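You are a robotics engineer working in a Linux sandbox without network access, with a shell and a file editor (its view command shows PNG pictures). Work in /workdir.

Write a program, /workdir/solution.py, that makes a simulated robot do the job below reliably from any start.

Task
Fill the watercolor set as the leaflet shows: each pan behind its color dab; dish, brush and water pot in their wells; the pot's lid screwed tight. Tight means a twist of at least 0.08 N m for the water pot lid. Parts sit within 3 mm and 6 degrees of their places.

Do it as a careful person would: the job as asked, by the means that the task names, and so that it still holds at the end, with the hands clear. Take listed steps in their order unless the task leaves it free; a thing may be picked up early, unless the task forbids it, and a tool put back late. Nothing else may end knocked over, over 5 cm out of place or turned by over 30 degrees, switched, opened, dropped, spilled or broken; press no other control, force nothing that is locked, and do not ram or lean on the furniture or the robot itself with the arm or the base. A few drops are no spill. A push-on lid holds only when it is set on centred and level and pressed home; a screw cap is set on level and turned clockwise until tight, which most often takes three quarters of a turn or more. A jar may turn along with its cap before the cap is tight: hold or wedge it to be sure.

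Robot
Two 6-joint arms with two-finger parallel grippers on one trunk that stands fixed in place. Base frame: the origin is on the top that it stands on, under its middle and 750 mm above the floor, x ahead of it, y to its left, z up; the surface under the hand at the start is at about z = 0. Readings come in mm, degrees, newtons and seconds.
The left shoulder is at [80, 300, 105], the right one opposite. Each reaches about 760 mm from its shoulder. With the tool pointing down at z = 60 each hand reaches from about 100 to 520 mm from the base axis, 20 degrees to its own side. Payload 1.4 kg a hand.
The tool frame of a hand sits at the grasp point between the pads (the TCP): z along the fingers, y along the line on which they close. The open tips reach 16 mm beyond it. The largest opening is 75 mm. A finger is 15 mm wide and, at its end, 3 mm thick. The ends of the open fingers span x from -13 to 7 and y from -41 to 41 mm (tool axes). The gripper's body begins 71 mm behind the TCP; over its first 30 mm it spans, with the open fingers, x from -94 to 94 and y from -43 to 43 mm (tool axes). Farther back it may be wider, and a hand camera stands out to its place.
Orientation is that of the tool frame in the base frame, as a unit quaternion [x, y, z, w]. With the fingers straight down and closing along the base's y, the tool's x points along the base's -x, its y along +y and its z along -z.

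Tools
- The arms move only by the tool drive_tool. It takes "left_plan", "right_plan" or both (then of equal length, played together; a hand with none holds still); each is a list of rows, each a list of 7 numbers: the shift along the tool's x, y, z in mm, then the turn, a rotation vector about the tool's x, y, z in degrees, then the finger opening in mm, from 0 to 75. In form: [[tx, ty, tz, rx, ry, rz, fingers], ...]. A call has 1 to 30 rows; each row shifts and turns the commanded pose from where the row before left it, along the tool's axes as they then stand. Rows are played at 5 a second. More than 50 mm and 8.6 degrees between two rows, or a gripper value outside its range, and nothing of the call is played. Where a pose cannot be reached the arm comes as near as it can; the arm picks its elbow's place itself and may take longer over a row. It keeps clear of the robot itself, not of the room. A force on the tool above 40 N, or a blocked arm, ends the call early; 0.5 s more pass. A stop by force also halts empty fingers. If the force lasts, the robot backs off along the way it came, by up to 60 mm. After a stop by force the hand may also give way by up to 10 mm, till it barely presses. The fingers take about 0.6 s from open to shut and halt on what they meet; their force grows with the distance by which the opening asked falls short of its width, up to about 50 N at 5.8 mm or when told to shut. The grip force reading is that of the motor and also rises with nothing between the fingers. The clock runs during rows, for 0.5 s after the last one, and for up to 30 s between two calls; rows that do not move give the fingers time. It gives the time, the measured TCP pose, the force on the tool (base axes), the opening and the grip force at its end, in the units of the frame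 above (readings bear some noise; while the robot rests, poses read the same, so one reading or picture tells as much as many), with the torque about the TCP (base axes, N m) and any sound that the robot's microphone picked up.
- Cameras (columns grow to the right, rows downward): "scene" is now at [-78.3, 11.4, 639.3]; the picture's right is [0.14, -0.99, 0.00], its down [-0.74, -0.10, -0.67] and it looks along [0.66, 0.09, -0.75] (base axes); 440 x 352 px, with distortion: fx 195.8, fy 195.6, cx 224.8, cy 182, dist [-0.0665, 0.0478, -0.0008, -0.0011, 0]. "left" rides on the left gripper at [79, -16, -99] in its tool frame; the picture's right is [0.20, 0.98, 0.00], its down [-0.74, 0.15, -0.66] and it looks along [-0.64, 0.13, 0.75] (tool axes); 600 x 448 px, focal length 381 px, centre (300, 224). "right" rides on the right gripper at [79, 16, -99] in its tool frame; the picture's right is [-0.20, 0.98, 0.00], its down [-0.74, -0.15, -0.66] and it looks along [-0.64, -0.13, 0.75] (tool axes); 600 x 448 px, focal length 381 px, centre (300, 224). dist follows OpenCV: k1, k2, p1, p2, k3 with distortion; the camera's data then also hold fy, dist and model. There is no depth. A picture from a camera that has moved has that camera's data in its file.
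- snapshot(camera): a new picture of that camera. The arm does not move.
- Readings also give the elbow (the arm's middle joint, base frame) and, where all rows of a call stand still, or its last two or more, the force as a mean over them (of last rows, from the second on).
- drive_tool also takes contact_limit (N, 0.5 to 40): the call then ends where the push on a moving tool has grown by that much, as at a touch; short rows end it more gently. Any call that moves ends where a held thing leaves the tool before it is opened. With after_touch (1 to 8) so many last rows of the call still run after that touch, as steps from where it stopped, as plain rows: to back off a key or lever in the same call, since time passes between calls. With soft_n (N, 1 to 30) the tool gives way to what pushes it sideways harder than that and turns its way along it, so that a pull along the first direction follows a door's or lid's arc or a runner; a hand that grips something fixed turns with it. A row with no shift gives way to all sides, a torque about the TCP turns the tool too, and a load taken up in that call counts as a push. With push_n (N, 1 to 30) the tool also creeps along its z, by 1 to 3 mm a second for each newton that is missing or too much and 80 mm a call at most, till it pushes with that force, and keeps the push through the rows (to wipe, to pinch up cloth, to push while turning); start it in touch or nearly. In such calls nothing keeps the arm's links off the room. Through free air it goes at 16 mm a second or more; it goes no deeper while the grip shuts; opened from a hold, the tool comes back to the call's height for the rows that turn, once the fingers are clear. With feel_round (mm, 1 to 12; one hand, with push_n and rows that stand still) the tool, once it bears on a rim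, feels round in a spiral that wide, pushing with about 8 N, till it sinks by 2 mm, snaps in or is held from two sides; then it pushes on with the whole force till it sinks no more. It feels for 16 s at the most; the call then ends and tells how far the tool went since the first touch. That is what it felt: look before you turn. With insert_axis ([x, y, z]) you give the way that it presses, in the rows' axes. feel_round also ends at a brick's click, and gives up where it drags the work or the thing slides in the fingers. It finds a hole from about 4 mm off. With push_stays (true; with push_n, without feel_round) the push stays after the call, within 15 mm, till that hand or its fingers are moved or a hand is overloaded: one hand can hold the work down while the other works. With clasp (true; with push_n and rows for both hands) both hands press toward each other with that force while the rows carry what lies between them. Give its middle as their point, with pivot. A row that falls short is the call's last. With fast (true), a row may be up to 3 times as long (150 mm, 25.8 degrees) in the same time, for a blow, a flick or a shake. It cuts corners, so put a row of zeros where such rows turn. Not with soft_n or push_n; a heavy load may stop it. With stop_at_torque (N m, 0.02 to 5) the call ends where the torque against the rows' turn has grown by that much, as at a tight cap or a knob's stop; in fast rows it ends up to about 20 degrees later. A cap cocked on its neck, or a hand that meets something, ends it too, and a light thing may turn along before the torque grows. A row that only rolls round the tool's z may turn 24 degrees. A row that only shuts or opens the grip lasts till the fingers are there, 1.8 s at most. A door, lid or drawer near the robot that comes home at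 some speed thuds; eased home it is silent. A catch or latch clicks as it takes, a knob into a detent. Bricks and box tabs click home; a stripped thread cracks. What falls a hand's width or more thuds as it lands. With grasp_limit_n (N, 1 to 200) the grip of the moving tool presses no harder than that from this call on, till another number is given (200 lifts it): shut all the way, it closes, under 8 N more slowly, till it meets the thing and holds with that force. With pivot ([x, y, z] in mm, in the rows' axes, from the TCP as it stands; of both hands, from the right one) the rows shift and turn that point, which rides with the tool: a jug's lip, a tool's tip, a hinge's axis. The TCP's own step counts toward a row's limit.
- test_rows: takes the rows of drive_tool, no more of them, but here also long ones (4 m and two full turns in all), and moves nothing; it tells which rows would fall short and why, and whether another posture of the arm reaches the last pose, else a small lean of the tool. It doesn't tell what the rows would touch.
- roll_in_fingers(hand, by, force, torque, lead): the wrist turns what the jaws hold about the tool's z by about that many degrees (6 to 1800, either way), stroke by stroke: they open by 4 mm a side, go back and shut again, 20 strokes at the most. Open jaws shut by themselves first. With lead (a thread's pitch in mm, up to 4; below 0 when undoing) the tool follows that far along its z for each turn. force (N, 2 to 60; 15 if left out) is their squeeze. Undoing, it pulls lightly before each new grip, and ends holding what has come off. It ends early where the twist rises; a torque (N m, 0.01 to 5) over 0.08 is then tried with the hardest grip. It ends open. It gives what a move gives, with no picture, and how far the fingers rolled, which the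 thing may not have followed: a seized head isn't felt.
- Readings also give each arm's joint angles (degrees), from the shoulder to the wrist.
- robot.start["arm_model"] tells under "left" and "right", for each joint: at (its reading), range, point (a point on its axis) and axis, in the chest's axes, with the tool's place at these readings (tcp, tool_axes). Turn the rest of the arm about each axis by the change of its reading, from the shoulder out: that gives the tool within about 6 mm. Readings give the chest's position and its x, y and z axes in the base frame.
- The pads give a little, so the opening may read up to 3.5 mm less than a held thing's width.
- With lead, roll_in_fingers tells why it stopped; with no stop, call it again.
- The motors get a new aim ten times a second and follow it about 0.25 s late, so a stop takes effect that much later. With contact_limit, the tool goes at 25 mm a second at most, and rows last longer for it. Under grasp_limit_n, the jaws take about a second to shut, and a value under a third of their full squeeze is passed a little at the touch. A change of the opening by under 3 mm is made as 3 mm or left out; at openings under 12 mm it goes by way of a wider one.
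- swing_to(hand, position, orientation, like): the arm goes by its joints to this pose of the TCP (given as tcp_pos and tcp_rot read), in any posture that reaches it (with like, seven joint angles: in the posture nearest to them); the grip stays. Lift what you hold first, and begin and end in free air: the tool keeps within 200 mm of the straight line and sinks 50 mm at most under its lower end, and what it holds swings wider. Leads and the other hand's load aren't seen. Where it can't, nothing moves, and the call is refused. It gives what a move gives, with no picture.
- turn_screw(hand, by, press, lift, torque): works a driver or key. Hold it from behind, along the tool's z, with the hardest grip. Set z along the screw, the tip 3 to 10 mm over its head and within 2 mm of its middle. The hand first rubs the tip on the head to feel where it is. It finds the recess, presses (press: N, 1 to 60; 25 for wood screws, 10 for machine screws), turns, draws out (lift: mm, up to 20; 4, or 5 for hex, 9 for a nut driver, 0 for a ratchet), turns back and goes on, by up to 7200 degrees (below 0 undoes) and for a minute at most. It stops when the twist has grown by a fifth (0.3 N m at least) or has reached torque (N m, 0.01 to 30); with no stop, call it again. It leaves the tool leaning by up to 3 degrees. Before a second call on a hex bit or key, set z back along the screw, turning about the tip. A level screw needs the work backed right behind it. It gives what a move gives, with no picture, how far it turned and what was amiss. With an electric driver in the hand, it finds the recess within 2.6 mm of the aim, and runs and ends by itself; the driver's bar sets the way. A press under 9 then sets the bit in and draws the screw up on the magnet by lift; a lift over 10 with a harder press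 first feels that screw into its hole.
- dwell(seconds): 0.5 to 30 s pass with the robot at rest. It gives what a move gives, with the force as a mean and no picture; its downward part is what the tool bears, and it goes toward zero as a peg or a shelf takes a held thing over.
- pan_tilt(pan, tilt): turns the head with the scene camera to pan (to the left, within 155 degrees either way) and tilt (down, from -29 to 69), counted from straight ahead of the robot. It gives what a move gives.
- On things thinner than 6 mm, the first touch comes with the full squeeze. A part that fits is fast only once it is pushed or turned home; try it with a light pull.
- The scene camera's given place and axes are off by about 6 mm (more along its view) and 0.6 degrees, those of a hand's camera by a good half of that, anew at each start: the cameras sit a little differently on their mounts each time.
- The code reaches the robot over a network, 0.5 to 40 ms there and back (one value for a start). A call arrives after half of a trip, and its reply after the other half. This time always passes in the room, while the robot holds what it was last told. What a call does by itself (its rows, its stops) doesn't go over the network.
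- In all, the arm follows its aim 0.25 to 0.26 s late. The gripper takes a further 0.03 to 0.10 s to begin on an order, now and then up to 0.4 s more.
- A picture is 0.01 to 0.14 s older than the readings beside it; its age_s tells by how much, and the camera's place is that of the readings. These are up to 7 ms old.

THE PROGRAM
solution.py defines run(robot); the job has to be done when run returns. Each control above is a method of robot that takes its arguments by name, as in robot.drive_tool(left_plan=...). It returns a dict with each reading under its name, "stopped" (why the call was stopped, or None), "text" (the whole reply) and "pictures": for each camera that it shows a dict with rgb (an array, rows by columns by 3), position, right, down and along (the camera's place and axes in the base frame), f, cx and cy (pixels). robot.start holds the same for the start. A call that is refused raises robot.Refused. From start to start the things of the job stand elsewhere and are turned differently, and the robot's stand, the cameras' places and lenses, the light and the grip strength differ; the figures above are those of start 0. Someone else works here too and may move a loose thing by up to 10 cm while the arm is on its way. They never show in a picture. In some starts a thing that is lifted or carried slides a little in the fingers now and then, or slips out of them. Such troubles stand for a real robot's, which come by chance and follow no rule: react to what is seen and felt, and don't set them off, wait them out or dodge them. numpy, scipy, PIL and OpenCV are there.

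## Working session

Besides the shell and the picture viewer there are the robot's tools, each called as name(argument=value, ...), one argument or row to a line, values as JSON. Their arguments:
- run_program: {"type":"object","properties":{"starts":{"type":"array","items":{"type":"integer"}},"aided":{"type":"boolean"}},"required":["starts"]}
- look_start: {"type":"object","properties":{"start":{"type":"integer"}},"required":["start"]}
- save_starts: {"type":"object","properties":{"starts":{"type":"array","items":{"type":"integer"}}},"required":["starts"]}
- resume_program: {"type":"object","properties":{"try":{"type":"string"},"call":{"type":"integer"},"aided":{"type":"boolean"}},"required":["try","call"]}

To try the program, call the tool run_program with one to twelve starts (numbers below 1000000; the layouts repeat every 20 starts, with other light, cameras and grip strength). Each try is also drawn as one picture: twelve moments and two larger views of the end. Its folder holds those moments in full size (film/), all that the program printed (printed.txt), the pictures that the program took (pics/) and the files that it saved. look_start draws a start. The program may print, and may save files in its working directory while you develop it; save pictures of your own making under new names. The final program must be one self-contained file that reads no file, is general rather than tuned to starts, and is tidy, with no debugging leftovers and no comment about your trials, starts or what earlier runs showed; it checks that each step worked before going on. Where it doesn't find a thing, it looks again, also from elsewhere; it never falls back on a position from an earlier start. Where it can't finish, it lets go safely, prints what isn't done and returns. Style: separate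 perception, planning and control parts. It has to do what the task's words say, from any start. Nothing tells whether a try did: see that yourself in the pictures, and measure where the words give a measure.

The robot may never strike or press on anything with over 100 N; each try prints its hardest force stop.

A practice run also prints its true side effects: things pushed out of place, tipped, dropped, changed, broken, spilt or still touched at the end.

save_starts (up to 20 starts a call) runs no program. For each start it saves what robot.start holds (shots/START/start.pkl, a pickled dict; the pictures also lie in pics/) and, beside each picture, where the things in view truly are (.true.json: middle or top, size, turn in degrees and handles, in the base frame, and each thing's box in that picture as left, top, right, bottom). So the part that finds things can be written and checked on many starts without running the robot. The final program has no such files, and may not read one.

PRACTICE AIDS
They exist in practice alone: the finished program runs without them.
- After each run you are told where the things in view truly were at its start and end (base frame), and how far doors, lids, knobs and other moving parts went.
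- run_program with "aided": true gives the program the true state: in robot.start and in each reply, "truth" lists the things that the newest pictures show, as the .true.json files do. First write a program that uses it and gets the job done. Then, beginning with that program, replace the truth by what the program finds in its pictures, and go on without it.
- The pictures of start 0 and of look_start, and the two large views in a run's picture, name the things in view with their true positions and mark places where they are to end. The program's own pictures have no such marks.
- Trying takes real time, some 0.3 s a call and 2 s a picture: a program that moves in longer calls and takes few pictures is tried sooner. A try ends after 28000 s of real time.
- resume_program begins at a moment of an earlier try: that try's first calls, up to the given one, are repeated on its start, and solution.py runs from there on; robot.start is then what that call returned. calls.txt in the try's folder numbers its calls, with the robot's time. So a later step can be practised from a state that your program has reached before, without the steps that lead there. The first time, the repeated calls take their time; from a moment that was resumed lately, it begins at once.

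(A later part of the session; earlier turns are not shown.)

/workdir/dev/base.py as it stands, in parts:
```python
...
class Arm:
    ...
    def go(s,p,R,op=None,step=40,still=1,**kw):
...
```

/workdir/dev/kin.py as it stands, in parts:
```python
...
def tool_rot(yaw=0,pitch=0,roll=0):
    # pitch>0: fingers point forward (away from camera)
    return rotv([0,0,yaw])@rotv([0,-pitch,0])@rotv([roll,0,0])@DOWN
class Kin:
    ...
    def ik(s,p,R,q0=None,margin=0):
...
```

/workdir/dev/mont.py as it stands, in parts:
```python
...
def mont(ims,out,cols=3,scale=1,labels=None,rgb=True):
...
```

View /workdir/v/a.png

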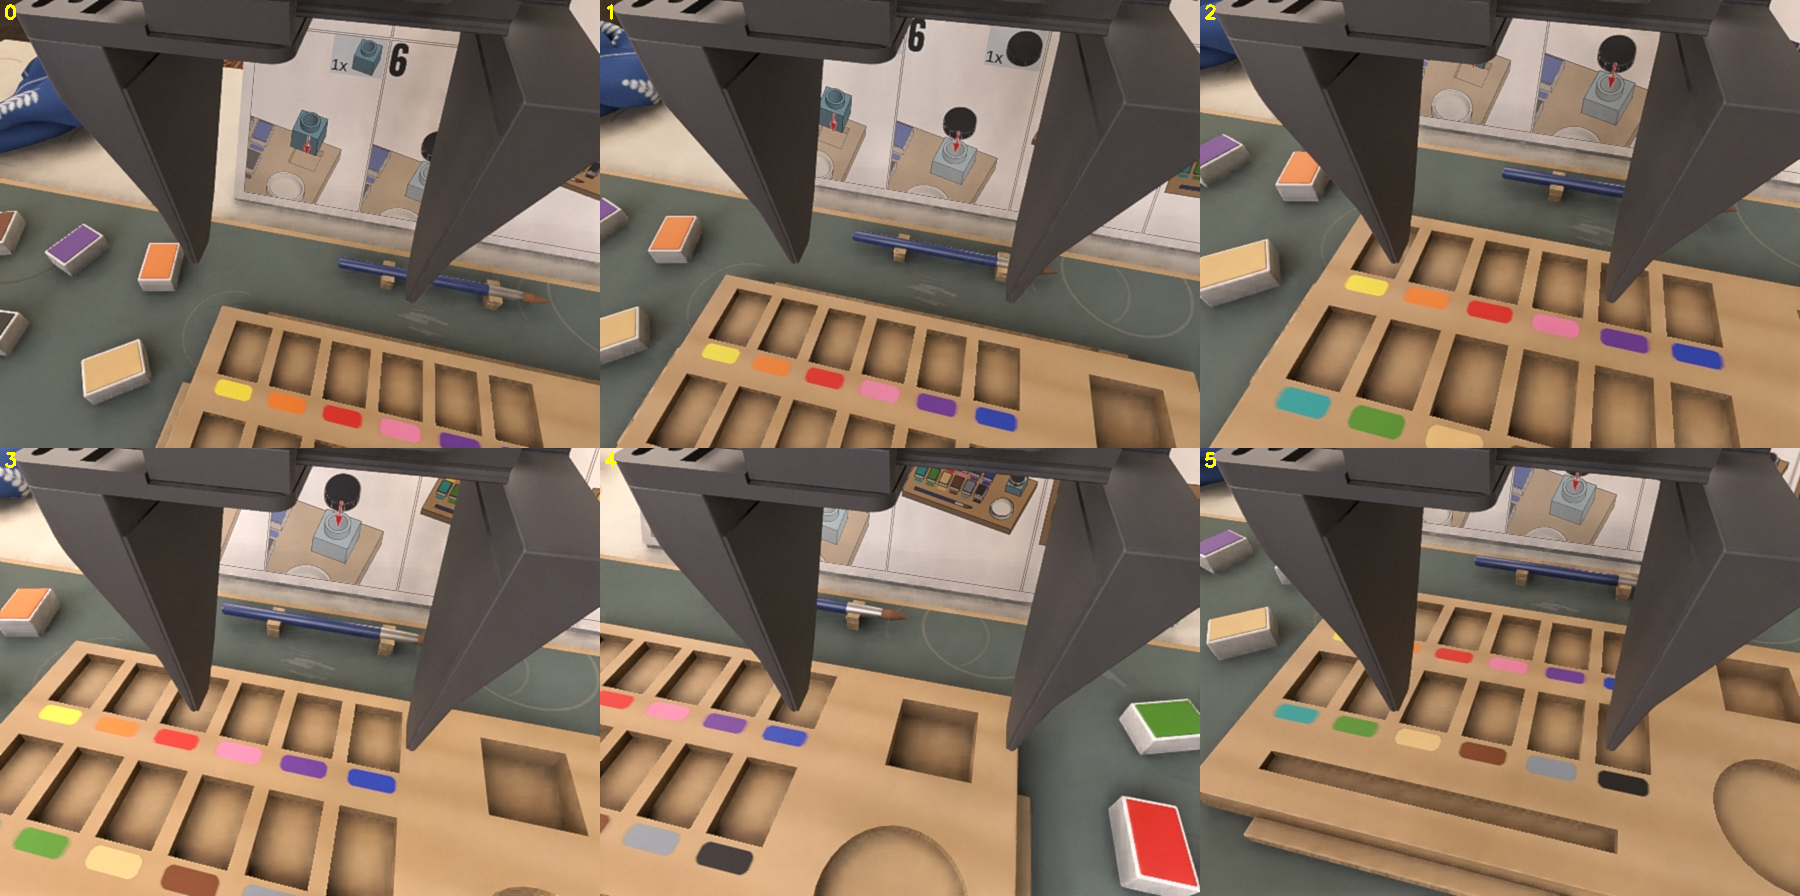

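View /workdir/v/b.png

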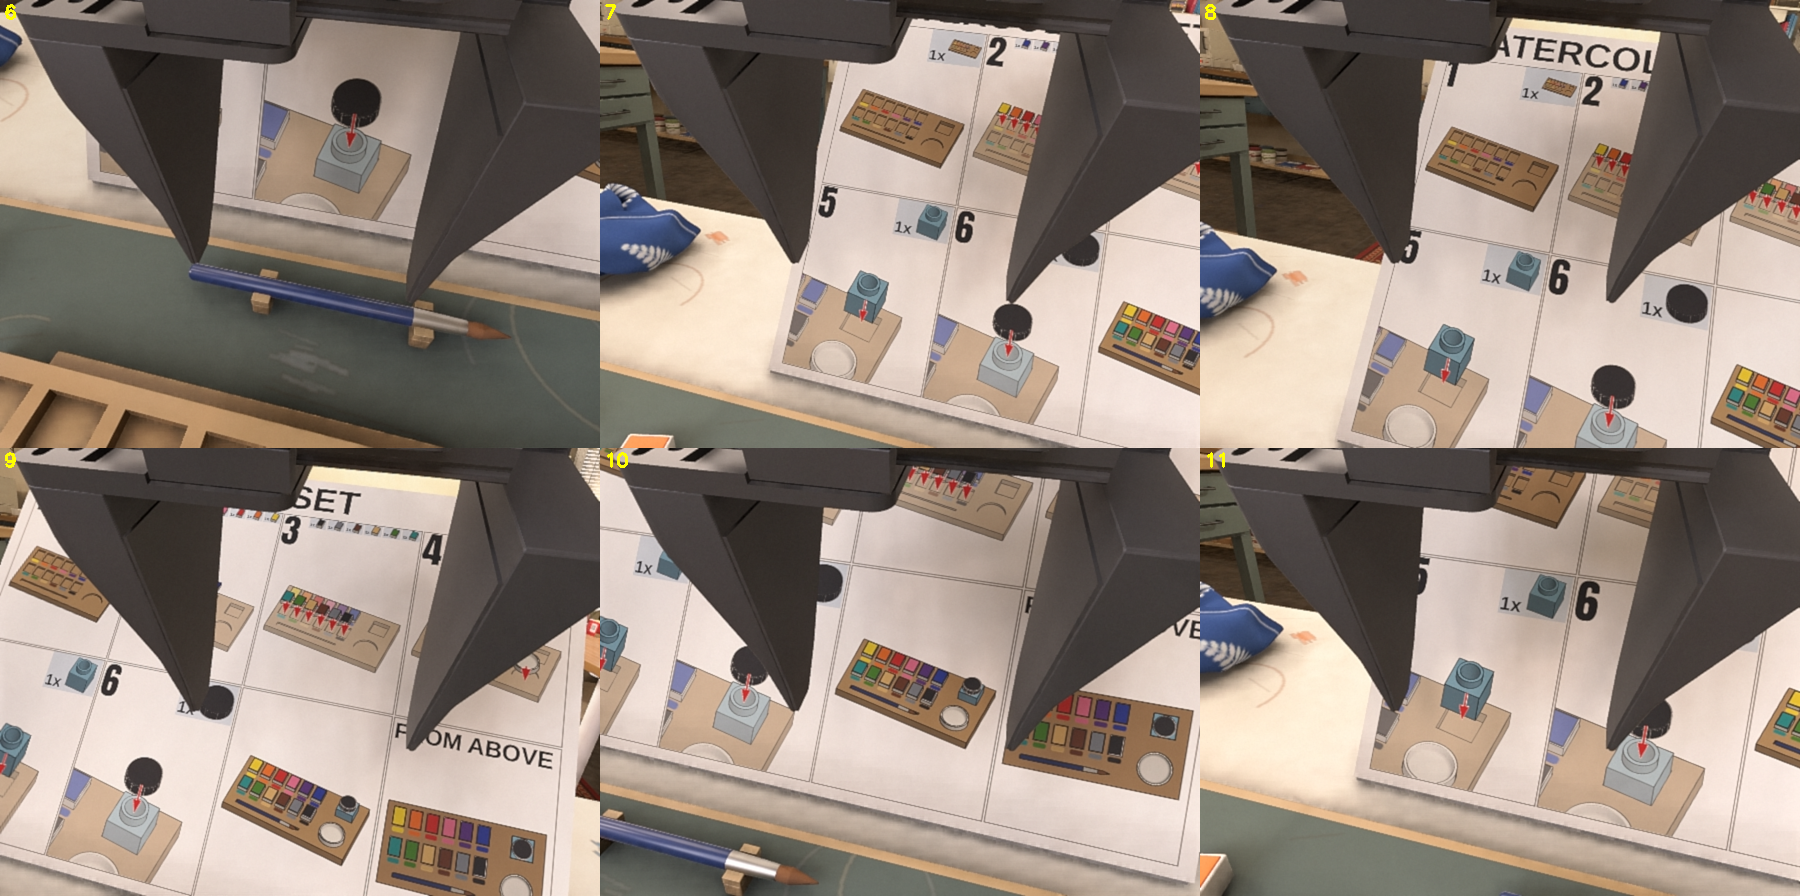

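View /workdir/v/c.png

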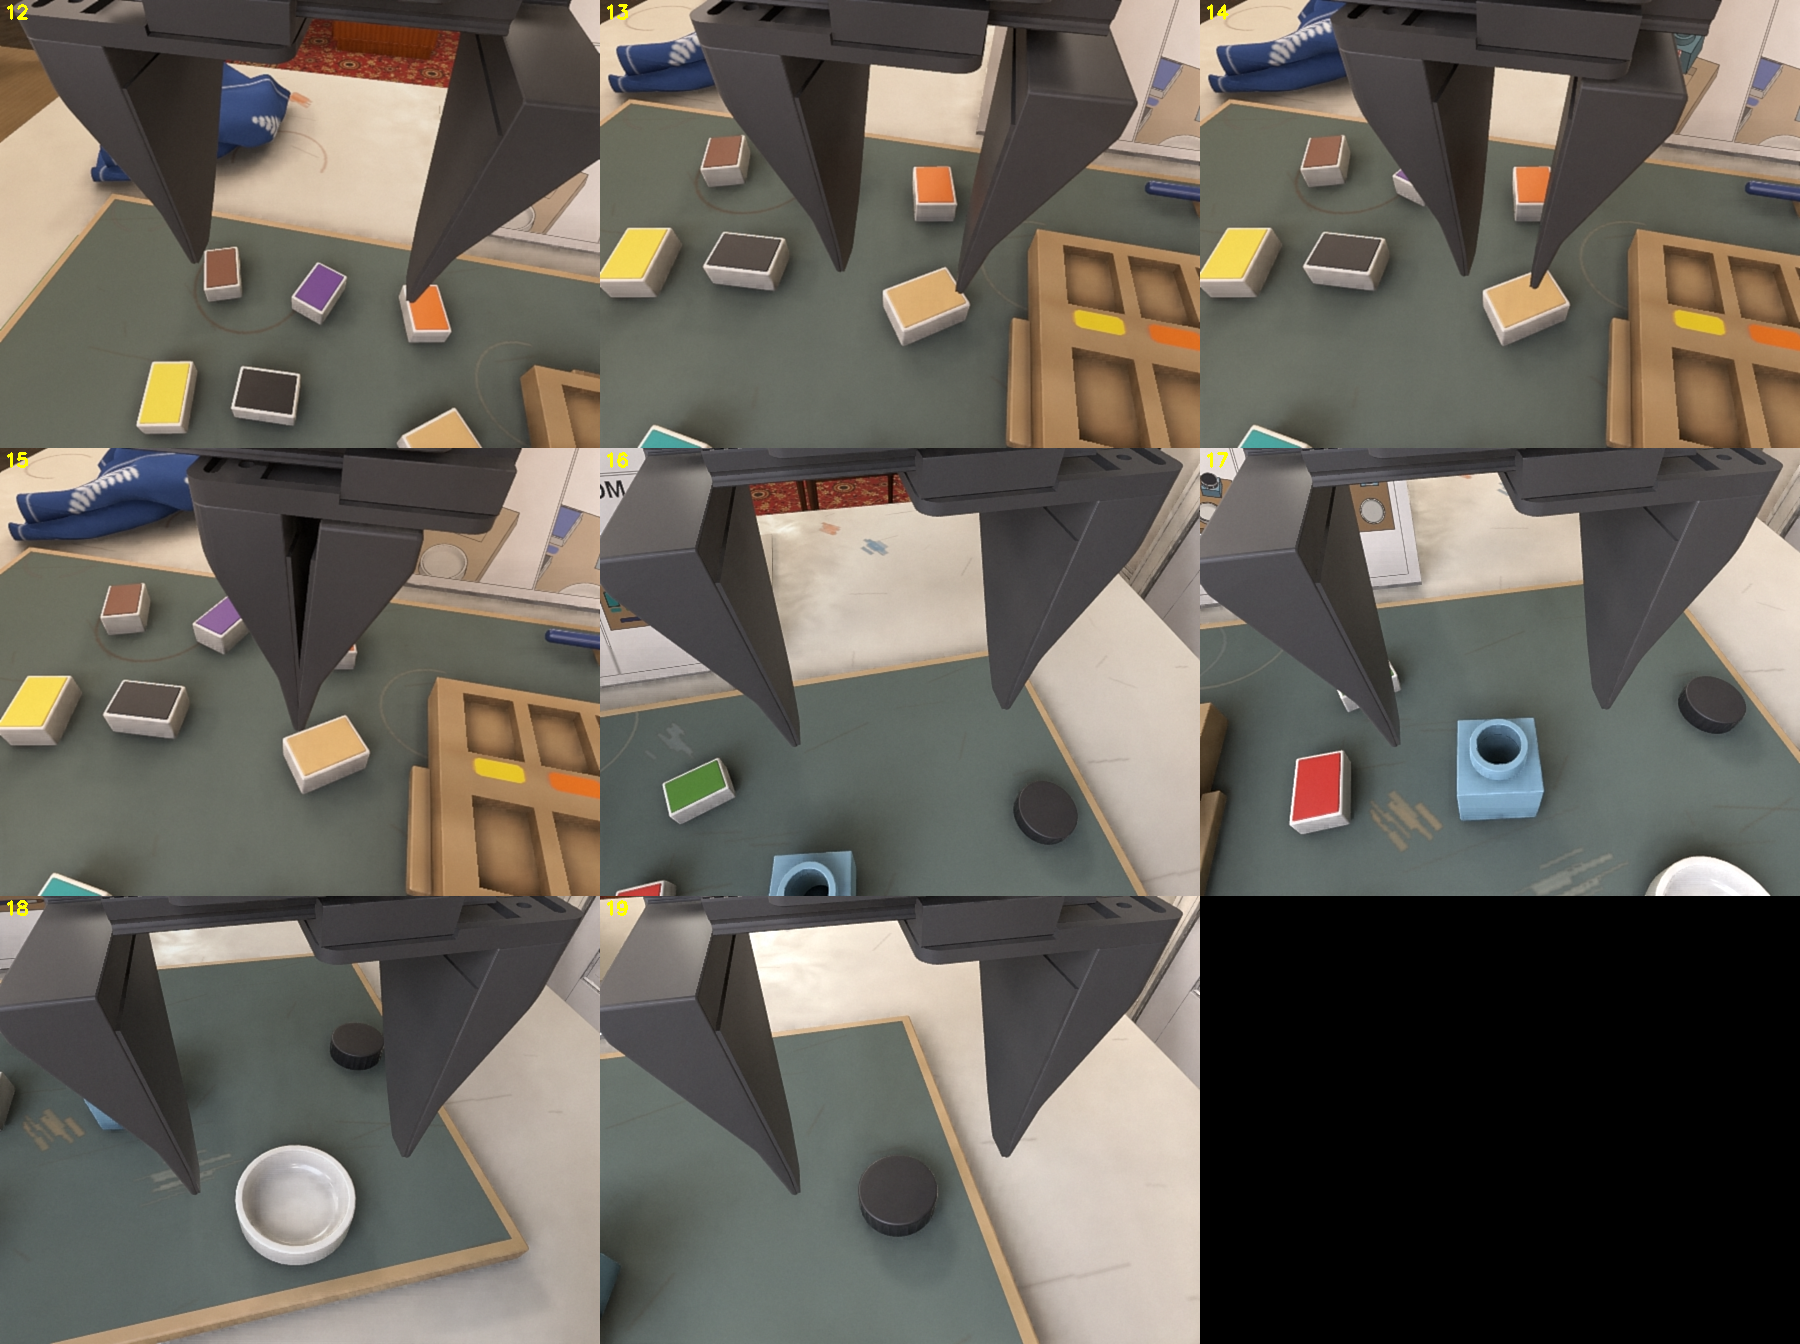

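View /workdir/runs/003_start0/film.png

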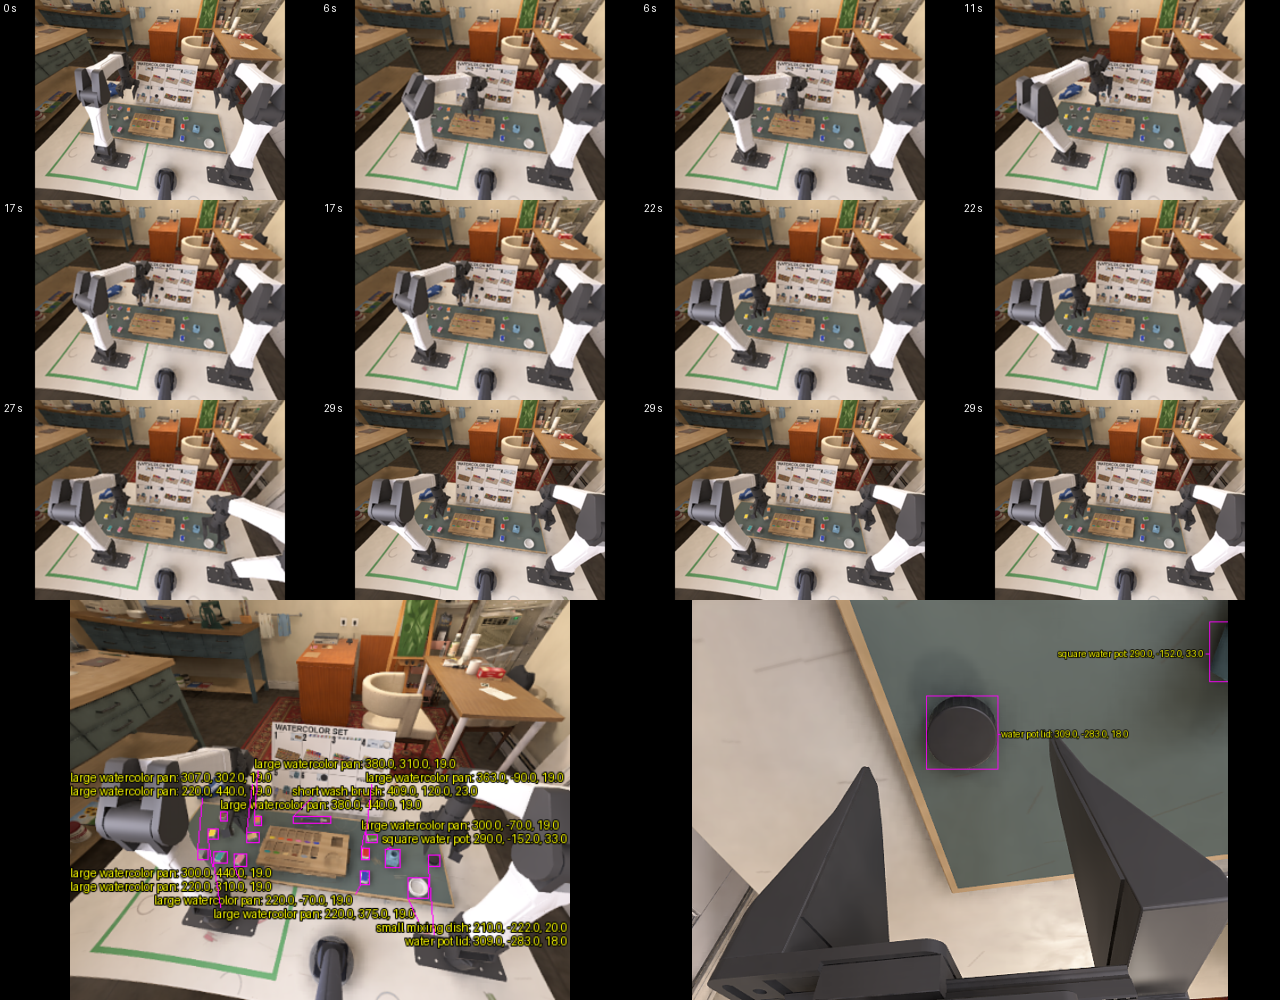

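```bash
cd /workdir; ls runs/003_start0/film; cd dev; python3 -c "
import pickle
L=pickle.load(open('../runs/003_start0/log.pkl','rb'))
print(L[3]['truth'] if len(str(L[3]['truth']))<1500 else str(L[3]['truth'])[:1500]); print(L[3]['taken']); print({k:v for k,v in L[3]['pictures']['left'].items() if k!='rgb'})
"
```

```text
00_0s.png
01_6s.png
02_6s.png
03_11s.png
04_17s.png
05_17s.png
06_22s.png
07_22s.png
08_27s.png
09_29s.png
10_29s.png
11_29s.png
[{'name': 'large watercolor pan', 'centre': [380.0, 440.0, 19.0], 'size': [22.0, 32.0, 14.0], 'yaw': -68.0, 'tilt': 0, 'foot_top_z': [12.0, 26.0]}, {'name': 'large watercolor pan', 'centre': [300.0, -70.0, 19.0], 'size': [22.0, 32.0, 14.0], 'yaw': -89.0, 'tilt': 0, 'foot_top_z': [12.0, 26.0]}, {'name': 'square water pot', 'centre': [290.0, -152.0, 33.0], 'size': [36.0, 36.0, 41.0], 'yaw': 81.0, 'tilt': 0, 'foot_top_z': [12.0, 53.0]}, {'name': 'large watercolor pan', 'centre': [220.0, 310.0, 19.0], 'size': [22.0, 32.0, 14.0], 'yaw': -99.0, 'tilt': 0, 'foot_top_z': [12.0, 26.0]}, {'name': 'large watercolor pan', 'centre': [380.0, 375.0, 19.0], 'size': [22.0, 32.0, 14.0], 'yaw': -110.0, 'tilt': 0, 'foot_top_z': [12.0, 26.0]}, {'name': 'short wash brush', 'centre': [409.0, 120.0, 23.0], 'size': [140.0, 8.0, 8.0], 'yaw': -90.0, 'tilt': 11, 'foot_top_z': [18.0, 28.0]}, {'name': 'large watercolor pan', 'centre': [220.0, -70.0, 19.0], 'size': [22.0, 32.0, 14.0], 'yaw': -95.0, 'tilt': 0, 'foot_top_z': [12.0, 26.0]}, {'name': 'large watercolor pan', 'centre': [220.0, 375.0, 19.0], 'size': [22.0, 32.0, 14.0], 'yaw': -94.0, 'tilt': 0, 'foot_top_z': [12.0, 26.0]}, {'name': 'large watercolor pan', 'centre': [363.0, -90.0, 19.0], 'size': [22.0, 32.0, 14.0], 'yaw': 19.0, 'tilt': 0, 'foot_top_z': [12.0, 26.0]}, {'name': 'large watercolor pan',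 'centre': [307.0, 302.0, 19.0], 'size': [22.0, 32.0, 14.0], 'yaw': -143.0, 'tilt': 0, 'foot_top_z': [12.0, 26.0]}, {'name': 'small mixing dish', 'centr

{'position': array([230.5, 103. , 179.1]), 'right': array([-0.2004,  0.9797, -0.0012]), 'down': array([0.7404, 0.1521, 0.6547]), 'along': array([ 0.6416,  0.1303, -0.7558]), 'f': 381.0, 'cx': 300.0, 'cy': 224.0, 'age_s': 0.037}
```

```bash
cd /workdir/dev; python3 -c "
import pickle;from kin import *;from mont import *
np.set_printoptions(suppress=True,linewidth=200)
ims=[]
for s in range(20):
    d=pickle.load(open(f'../shots/{s}/start.pkl','rb'))
    o=[]
    for h in ('left','right'):
        p=d['pictures'][h];R=Rot.from_quat(d[h+'_tcp_rot']).as_matrix()
        o+=[(R.T@(p['position']-d[h+'_tcp_pos'])).round(1),(R.T@p['along']).round(3),p['f'],p['cx'],p['cy'],p.get('dist'),p['rgb'].shape[:2]]
    p=d['pictures']['scene']
    print(s,*o,p['f'],p['rgb'].shape,d['head pan, tilt'])
    ims.append(d['pictures']['left']['rgb'][::-1,::-1])
mont(ims,'../v/a.png',cols=5,scale=0.6)
"
```

```text
0 [ 79.7 -17.2 -99.9] [-0.642  0.132  0.755] 381.0 300.0 224.0 None (448, 600) [ 79.3  15.5 -98.2] [-0.642 -0.134  0.755] 381.0 300.0 224.0 None (448, 600) 195.8 (352, 440, 3) [7.9, 48.2]
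1 [  78.2  -16.3 -100.1] [-0.643  0.131  0.755] 381.0 300.0 224.0 None (448, 600) [ 77.9  16.5 -98.1] [-0.644 -0.135  0.753] 381.0 300.0 224.0 None (448, 600) 192.3 (352, 440, 3) [8.2, 53.9]
2 [ 79.6 -16.8 -99.9] [-0.644  0.135  0.753] 381.0 300.0 224.0 None (448, 600) [ 80.   16.3 -98.7] [-0.643 -0.133  0.754] 381.0 300.0 224.0 None (448, 600) 221.9 (352, 440, 3) [17.0, 59.8]
3 [  79.3  -15.6 -100.1] [-0.642  0.135  0.755] 381.0 300.0 224.0 None (448, 600) [ 79.3  17.2 -98.6] [-0.642 -0.134  0.755] 381.0 300.0 224.0 None (448, 600) 231.4 (352, 440, 3) [10.7, 52.9]
4 [  78.6  -15.3 -100.4] [-0.644  0.133  0.754] 381.0 300.0 224.0 None (448, 600) [ 79.2  17.7 -98.3] [-0.643 -0.134  0.754] 381.0 300.0 224.0 None (448, 600) 196.8 (352, 440, 3) [8.1, 50.8]
5 [  79.7  -16.7 -100.3] [-0.643  0.134  0.754] 381.0 300.0 224.0 None (448, 600) [ 80.   15.7 -98.4] [-0.643 -0.133  0.754] 381.0 300.0 224.0 None (448, 600) 179.4 (352, 440, 3) [4.9, 62.0]
6 [  78.5  -15.5 -100.1] [-0.643  0.133  0.754] 381.0 300.0 224.0 None (448, 600) [ 78.6  17.2 -98.7] [-0.643 -0.133  0.754] 381.0 300.0 224.0 None (448, 600) 194.3 (352, 440, 3) [16.5, 56.3]
7 [  78.1  -16.2 -100.1] [-0.643  0.13   0.755] 381.0 300.0 224.0 None (448, 600) [ 78.   16.6 -98.6] [-0.643 -0.136  0.754] 381.0 300.0 224.0 None (448, 600) 179.7 (352, 440, 3) [27.9, 64.6]
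8 [  79.7  -16.8 -100.1] [-0.643  0.134  0.754] 381.0 300.0 224.0 None (448, 600) [ 79.4  15.6 -98.3] [-0.643 -0.133  0.754] 381.0 300.0 224.0 None (448, 600) 197.0 (352, 440, 3) [6.9, 59.6]
9 [ 78.6 -16.9 -99.8] [-0.644  0.134  0.754] 381.0 300.0 224.0 None (448, 600) [ 78.6  15.9 -98.5] [-0.643 -0.133  0.754] 381.0 300.0 224.0 None (448, 600) 181.7 (352, 440, 3) [6.0, 53.8]
10 [  79.8  -16.3 -100.3] [-0.642  0.134  0.755] 381.0 300.0 224.0 None (448, 600) [ 80.1  16.5 -98.2] [-0.641 -0.134  0.756] 381.0 300.0 224.0 None (448, 600) 224.2 (352, 440, 3) [9.2, 59.8]
11 [  77.9  -17.  -100.3] [-0.643  0.134  0.754] 381.0 300.0 224.0 None (448, 600) [ 78.1  15.8 -98.5] [-0.643 -0.133  0.754] 381.0 300.0 224.0 None (448, 600) 211.7 (352, 440, 3) [14.7, 65.8]
12 [  78.3  -16.8 -100. ] [-0.643  0.134  0.754] 381.0 300.0 224.0 None (448, 600) [ 77.7  16.6 -97.8] [-0.643 -0.133  0.754] 381.0 300.0 224.0 None (448, 600) 194.7 (352, 440, 3) [17.9, 53.3]
13 [  79.3  -15.3 -100.4] [-0.645  0.132  0.753] 381.0 300.0 224.0 None (448, 600) [ 79.4  17.7 -98.2] [-0.644 -0.135  0.753] 381.0 300.0 224.0 None (448, 600) 176.2 (352, 440, 3) [-18.4, 55.5]
14 [  78.4  -16.  -100.1] [-0.642  0.133  0.755] 381.0 300.0 224.0 None (448, 600) [ 79.2  17.1 -98.6] [-0.642 -0.135  0.755] 381.0 300.0 224.0 None (448, 600) 193.2 (352, 440, 3) [13.2, 63.9]
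15 [ 78.9 -17.  -99.8] [-0.642  0.134  0.755] 381.0 300.0 224.0 None (448, 600) [ 78.5  16.1 -98.5] [-0.644 -0.134  0.754] 381.0 300.0 224.0 None (448, 600) 193.9 (352, 440, 3) [-6.1, 62.7]
16 [  78.7  -15.6 -100.1] [-0.642  0.134  0.755] 381.0 300.0 224.0 None (448, 600) [ 78.9  16.8 -98.5] [-0.642 -0.133  0.755] 381.0 300.0 224.0 None (448, 600) 177.2 (352, 440, 3) [-0.6, 53.0]
17 [  78.3  -15.7 -100.2] [-0.644  0.132  0.754] 381.0 300.0 224.0 None (448, 600) [ 78.5  17.3 -98.7] [-0.643 -0.134  0.754] 381.0 300.0 224.0 None (448, 600) 187.8 (352, 440, 3) [14.1, 68.1]
18 [  79.   -15.7 -100. ] [-0.644  0.132  0.754] 381.0 300.0 224.0 None (448, 600) [ 79.4  17.3 -98.4] [-0.643 -0.135  0.754] 381.0 300.0 224.0 None (448, 600) 224.1 (352, 440, 3) [9.0, 58.6]
19 [  79.4  -15.9 -100.1] [-0.642  0.132  0.755] 381.0 300.0 224.0 None (448, 600) [ 79.6  16.6 -98.7] [-0.643 -0.135  0.754] 381.0 300.0 224.0 None (448, 600) 207.4 (352, 440, 3) [17.9, 52.7]
```

View /workdir/v/a.png

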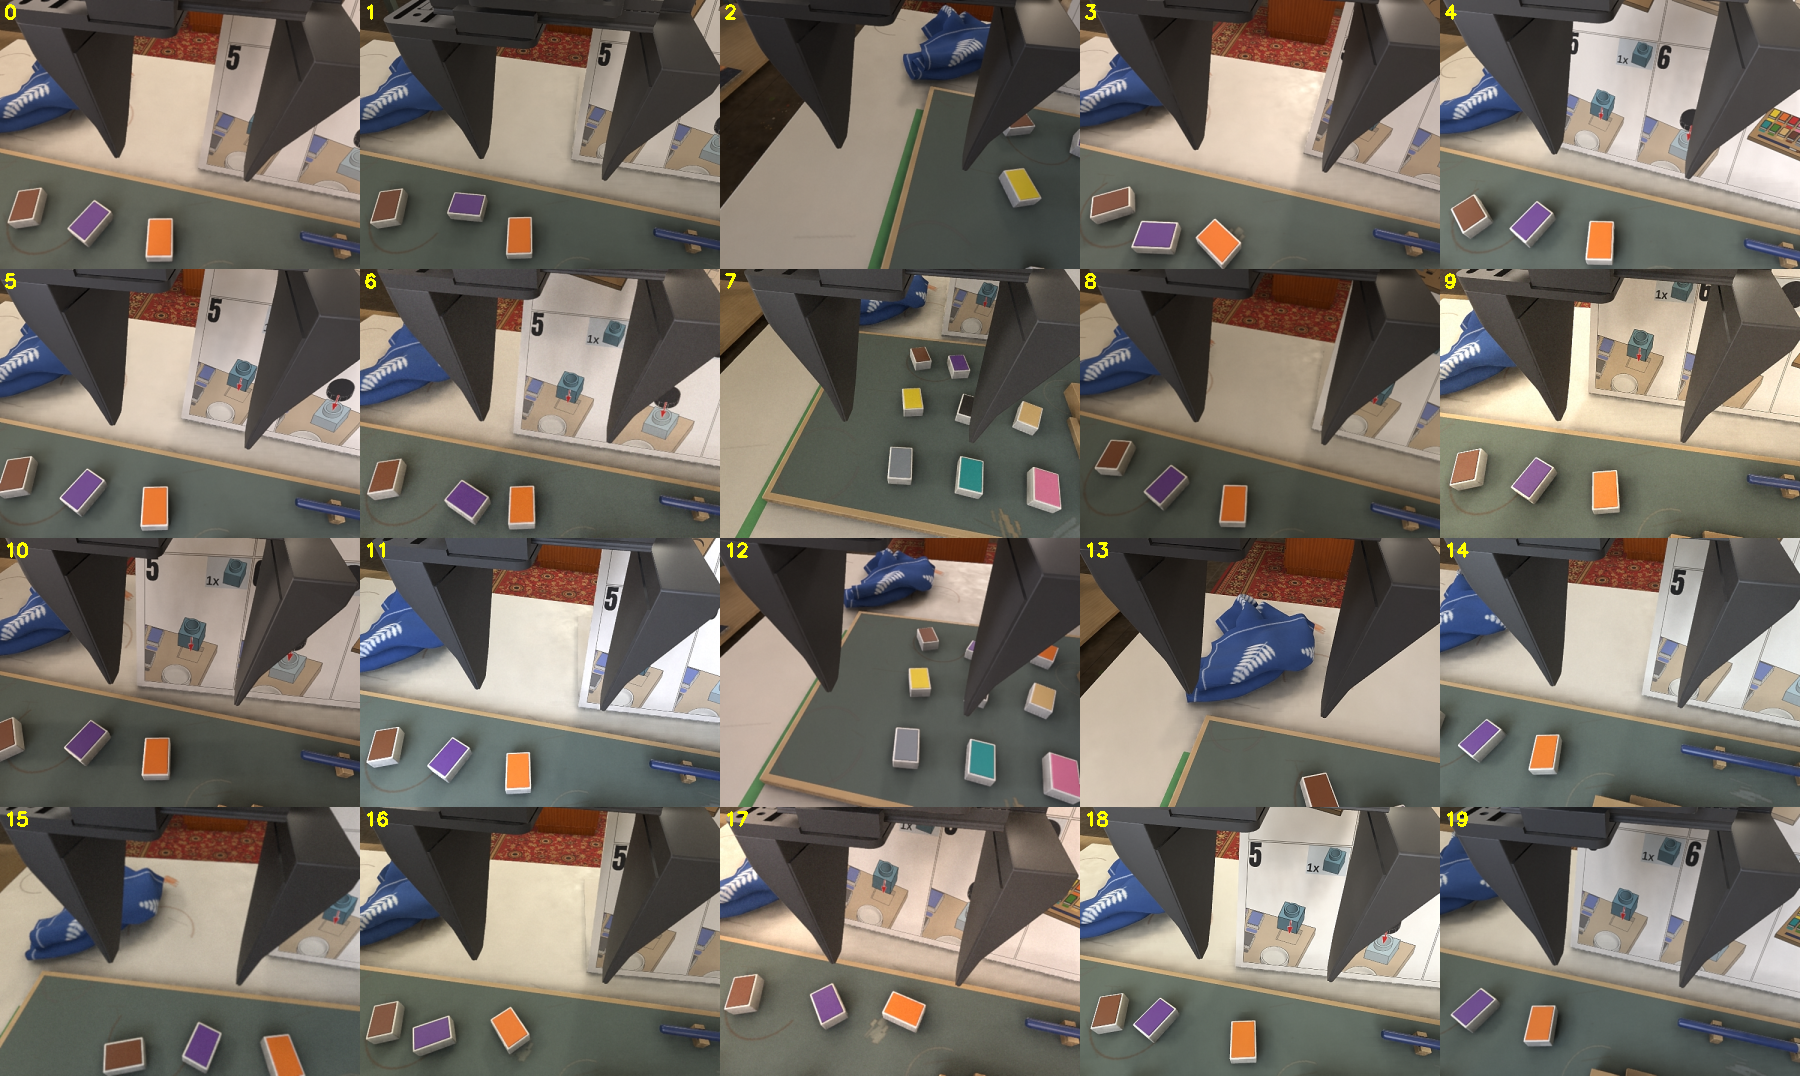

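```bash
cd /workdir
cd dev; cat > g1.py <<'EOF'
import pickle;from kin import *;from mont import *
L=pickle.load(open('../runs/003_start0/log.pkl','rb'))
P=[list(r['pictures'].values())[0] for r in L]
def ortho(p,z,x0,x1,y0,y1,s):
    X,Y=np.meshgrid(np.arange(x1,x0,-1/s),np.arange(y1,y0,-1/s),indexing='ij')
    Q=np.dstack([X,Y,X*0+z])-p['position']
    d=Q@p['along'];u=Q@p['right']/d*381+300;v=Q@p['down']/d*381+224
    return cv2.remap(p['rgb'],u.astype('f4'),v.astype('f4'),cv2.INTER_CUBIC)
z=lambda i,x,y,w,h,k: cv2.resize(P[i]['rgb'][::-1,::-1][y:y+h,x:x+w],None,fx=k,fy=k,interpolation=cv2.INTER_CUBIC)
mont([z(13,270,230,150,125,4),z(17,230,250,150,125,4),z(18,220,245,150,125,4),z(19,225,240,150,125,4),z(6,370,260,150,125,4),z(4,90,300,150,125,4)],'../v/a.png')
EOF
python3 g1.py
```

```text
(no output)
```

View /workdir/v/a.png

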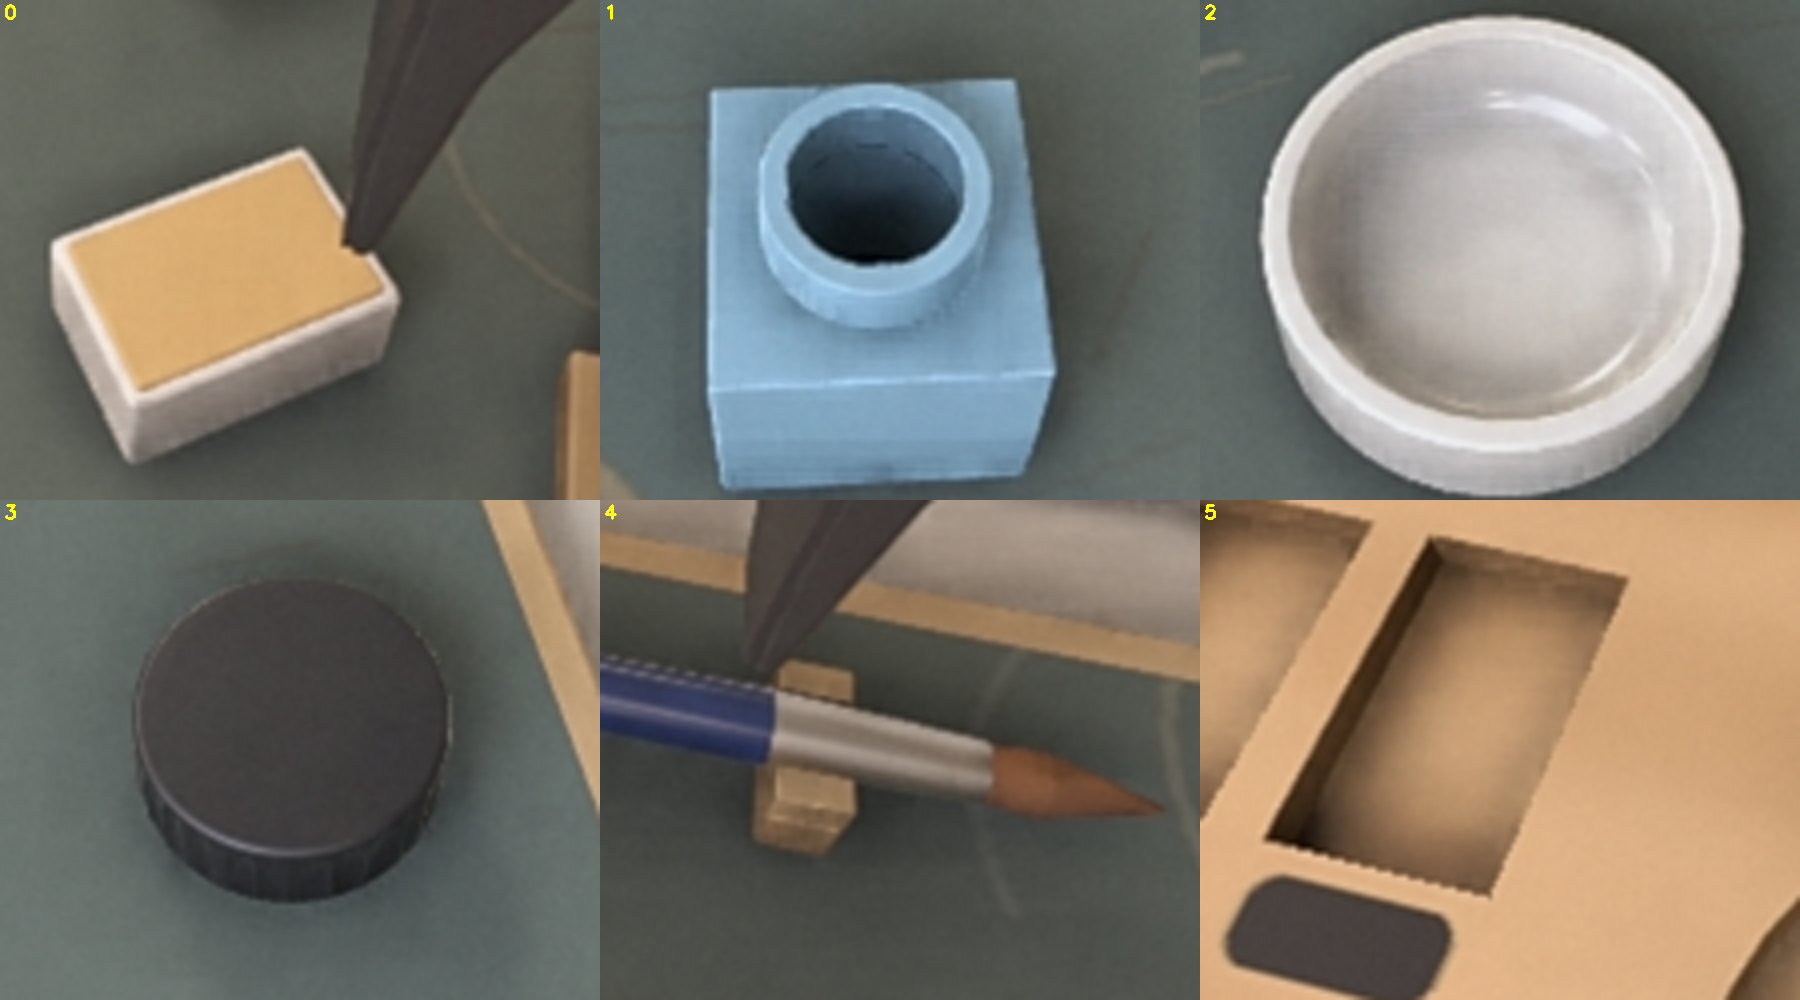

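```bash
cd /workdir/dev; cat >> g1.py <<'EOF'
ims=[]
for i in (3,4,5,2):
    o=ortho(P[i],30,190,380,-40,280,2.8).copy()
    for x in range(200,380,20): cv2.line(o,(0,int((380-x)*2.8)),(12,int((380-x)*2.8)),(255,255,0),1); cv2.putText(o,str(x),(14,int((380-x)*2.8)+4),0,0.4,(255,255,0),1)
    for y in range(-20,280,20): cv2.line(o,(int((280-y)*2.8),520),(int((280-y)*2.8),532),(255,255,0),1); cv2.putText(o,str(y),(int((280-y)*2.8)-10,515),0,0.4,(255,255,0),1)
    ims.append(o)
mont(ims,'../v/a.png',cols=2)
EOF
python3 g1.py
```

```text
(no output)
```

View /workdir/v/a.png

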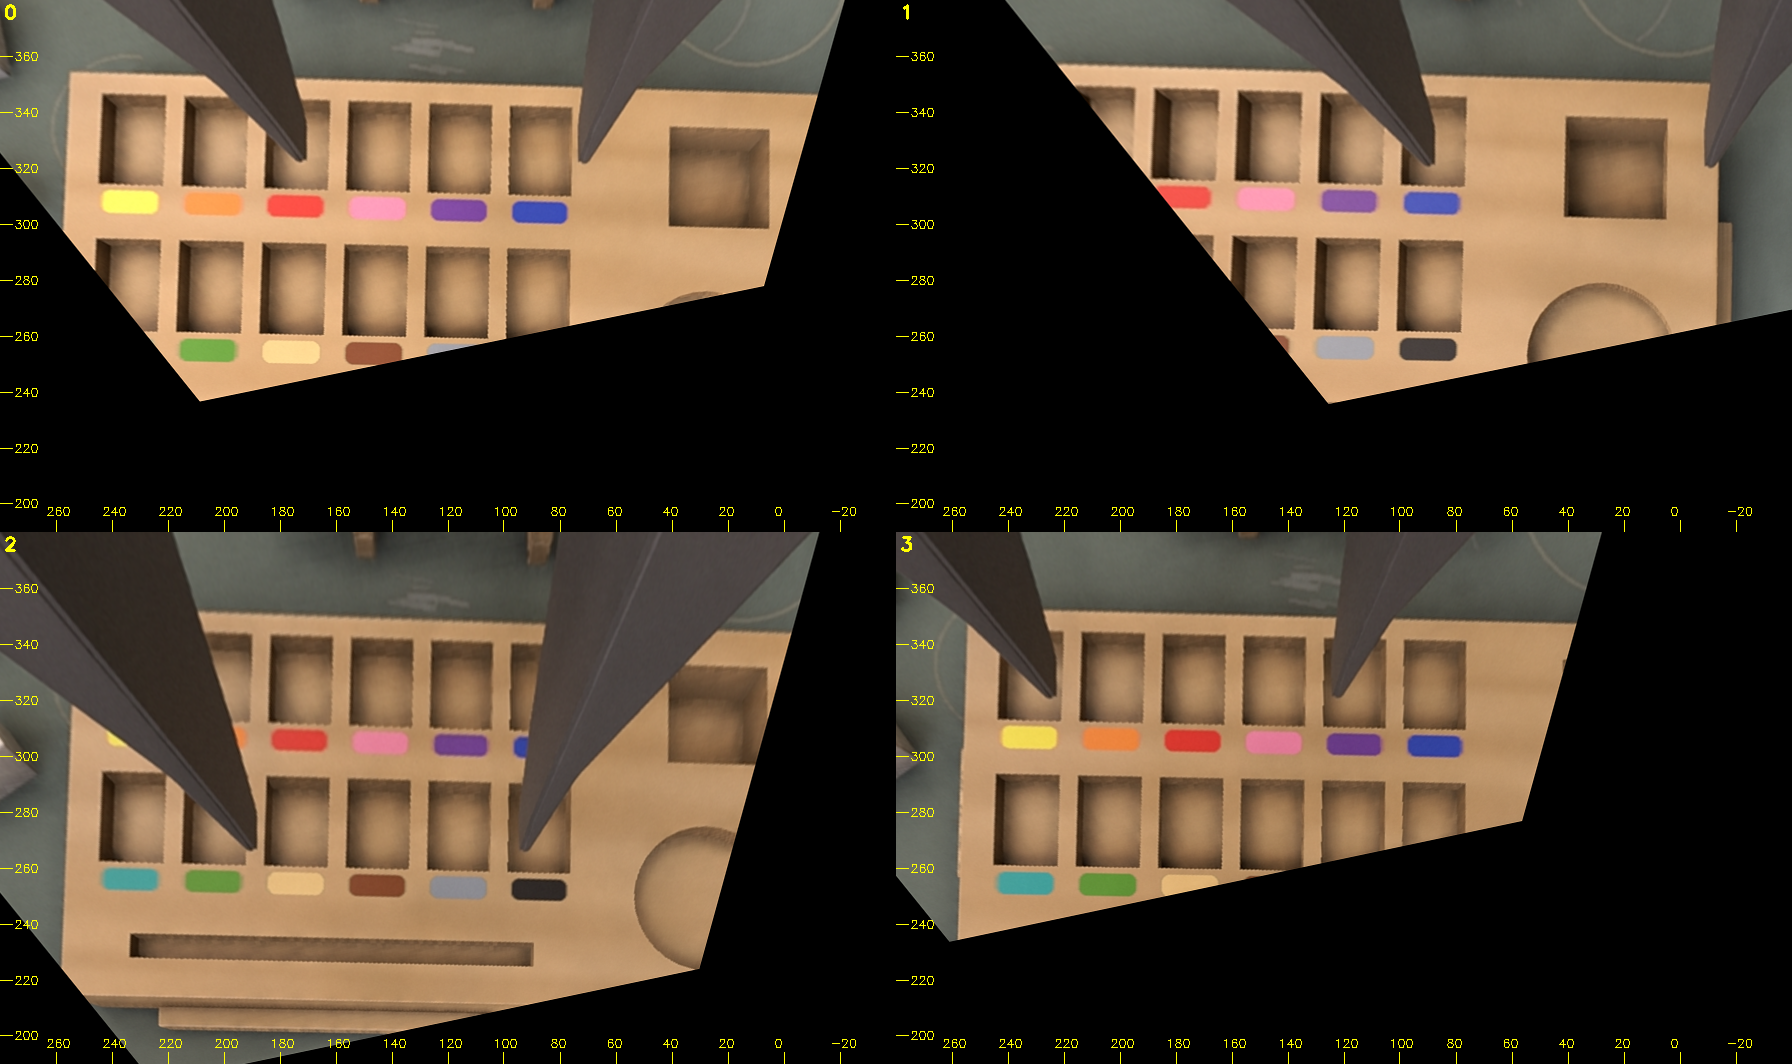

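```bash
cd /workdir; cat > solution.py <<'EOF'
import sys; sys.path.insert(0,'/workdir/dev')
import os,time,io,contextlib
from base import *
def run(robot):
    L=Arm(robot,'left'); R=Arm(robot,'right'); log=[]
    b=[t for t in robot.start['truth'] if 'brush' in t['name']][0]['centre']; H=np.array([b[0]-124,b[1],30.])
    rng=np.random.default_rng(1)
    def snap(A):
        r=robot.snapshot(camera=A.hand); log.append(dict(hand=A.hand,pic=r['pictures'][A.hand],p=A.p,R=A.R,q=A.q,gap=A.gap,cp=A.cp,cR=A.cR,truth=r['truth']))
    for A,sg in ((L,1),(R,-1)):
      with contextlib.redirect_stdout(io.StringIO()):
        for g in (75,60,45,30,15,0):
            A.go([390,sg*300,110],tool_rot(0,10),g,still=3); snap(A)
        A.open=75
        n=0
        while n<36:
            yaw=rng.uniform(-30,30) if n%3==0 else rng.uniform(-100,20)*sg
            Rt=tool_rot(yaw,rng.uniform(-5,25),rng.uniform(-8,8))
            aim=H+[rng.uniform(-40,40),rng.uniform(-100,100),0]
            h=rng.uniform(45,100)
            p=aim-Rt[:,2]*h+Rt[:,0]*-10
            q,e,a=A.kin.ik(p,Rt,margin=4)
            if e>0.2 or a>0.1: continue
            A.go(p,Rt); snap(A); n+=1
        A.go([300,sg*300,130],tool_rot(0,0))
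    pickle.dump(dict(log=log,start=robot.start,H=H),open('log.pkl','wb'))
EOF
```

```text
(no output)
```

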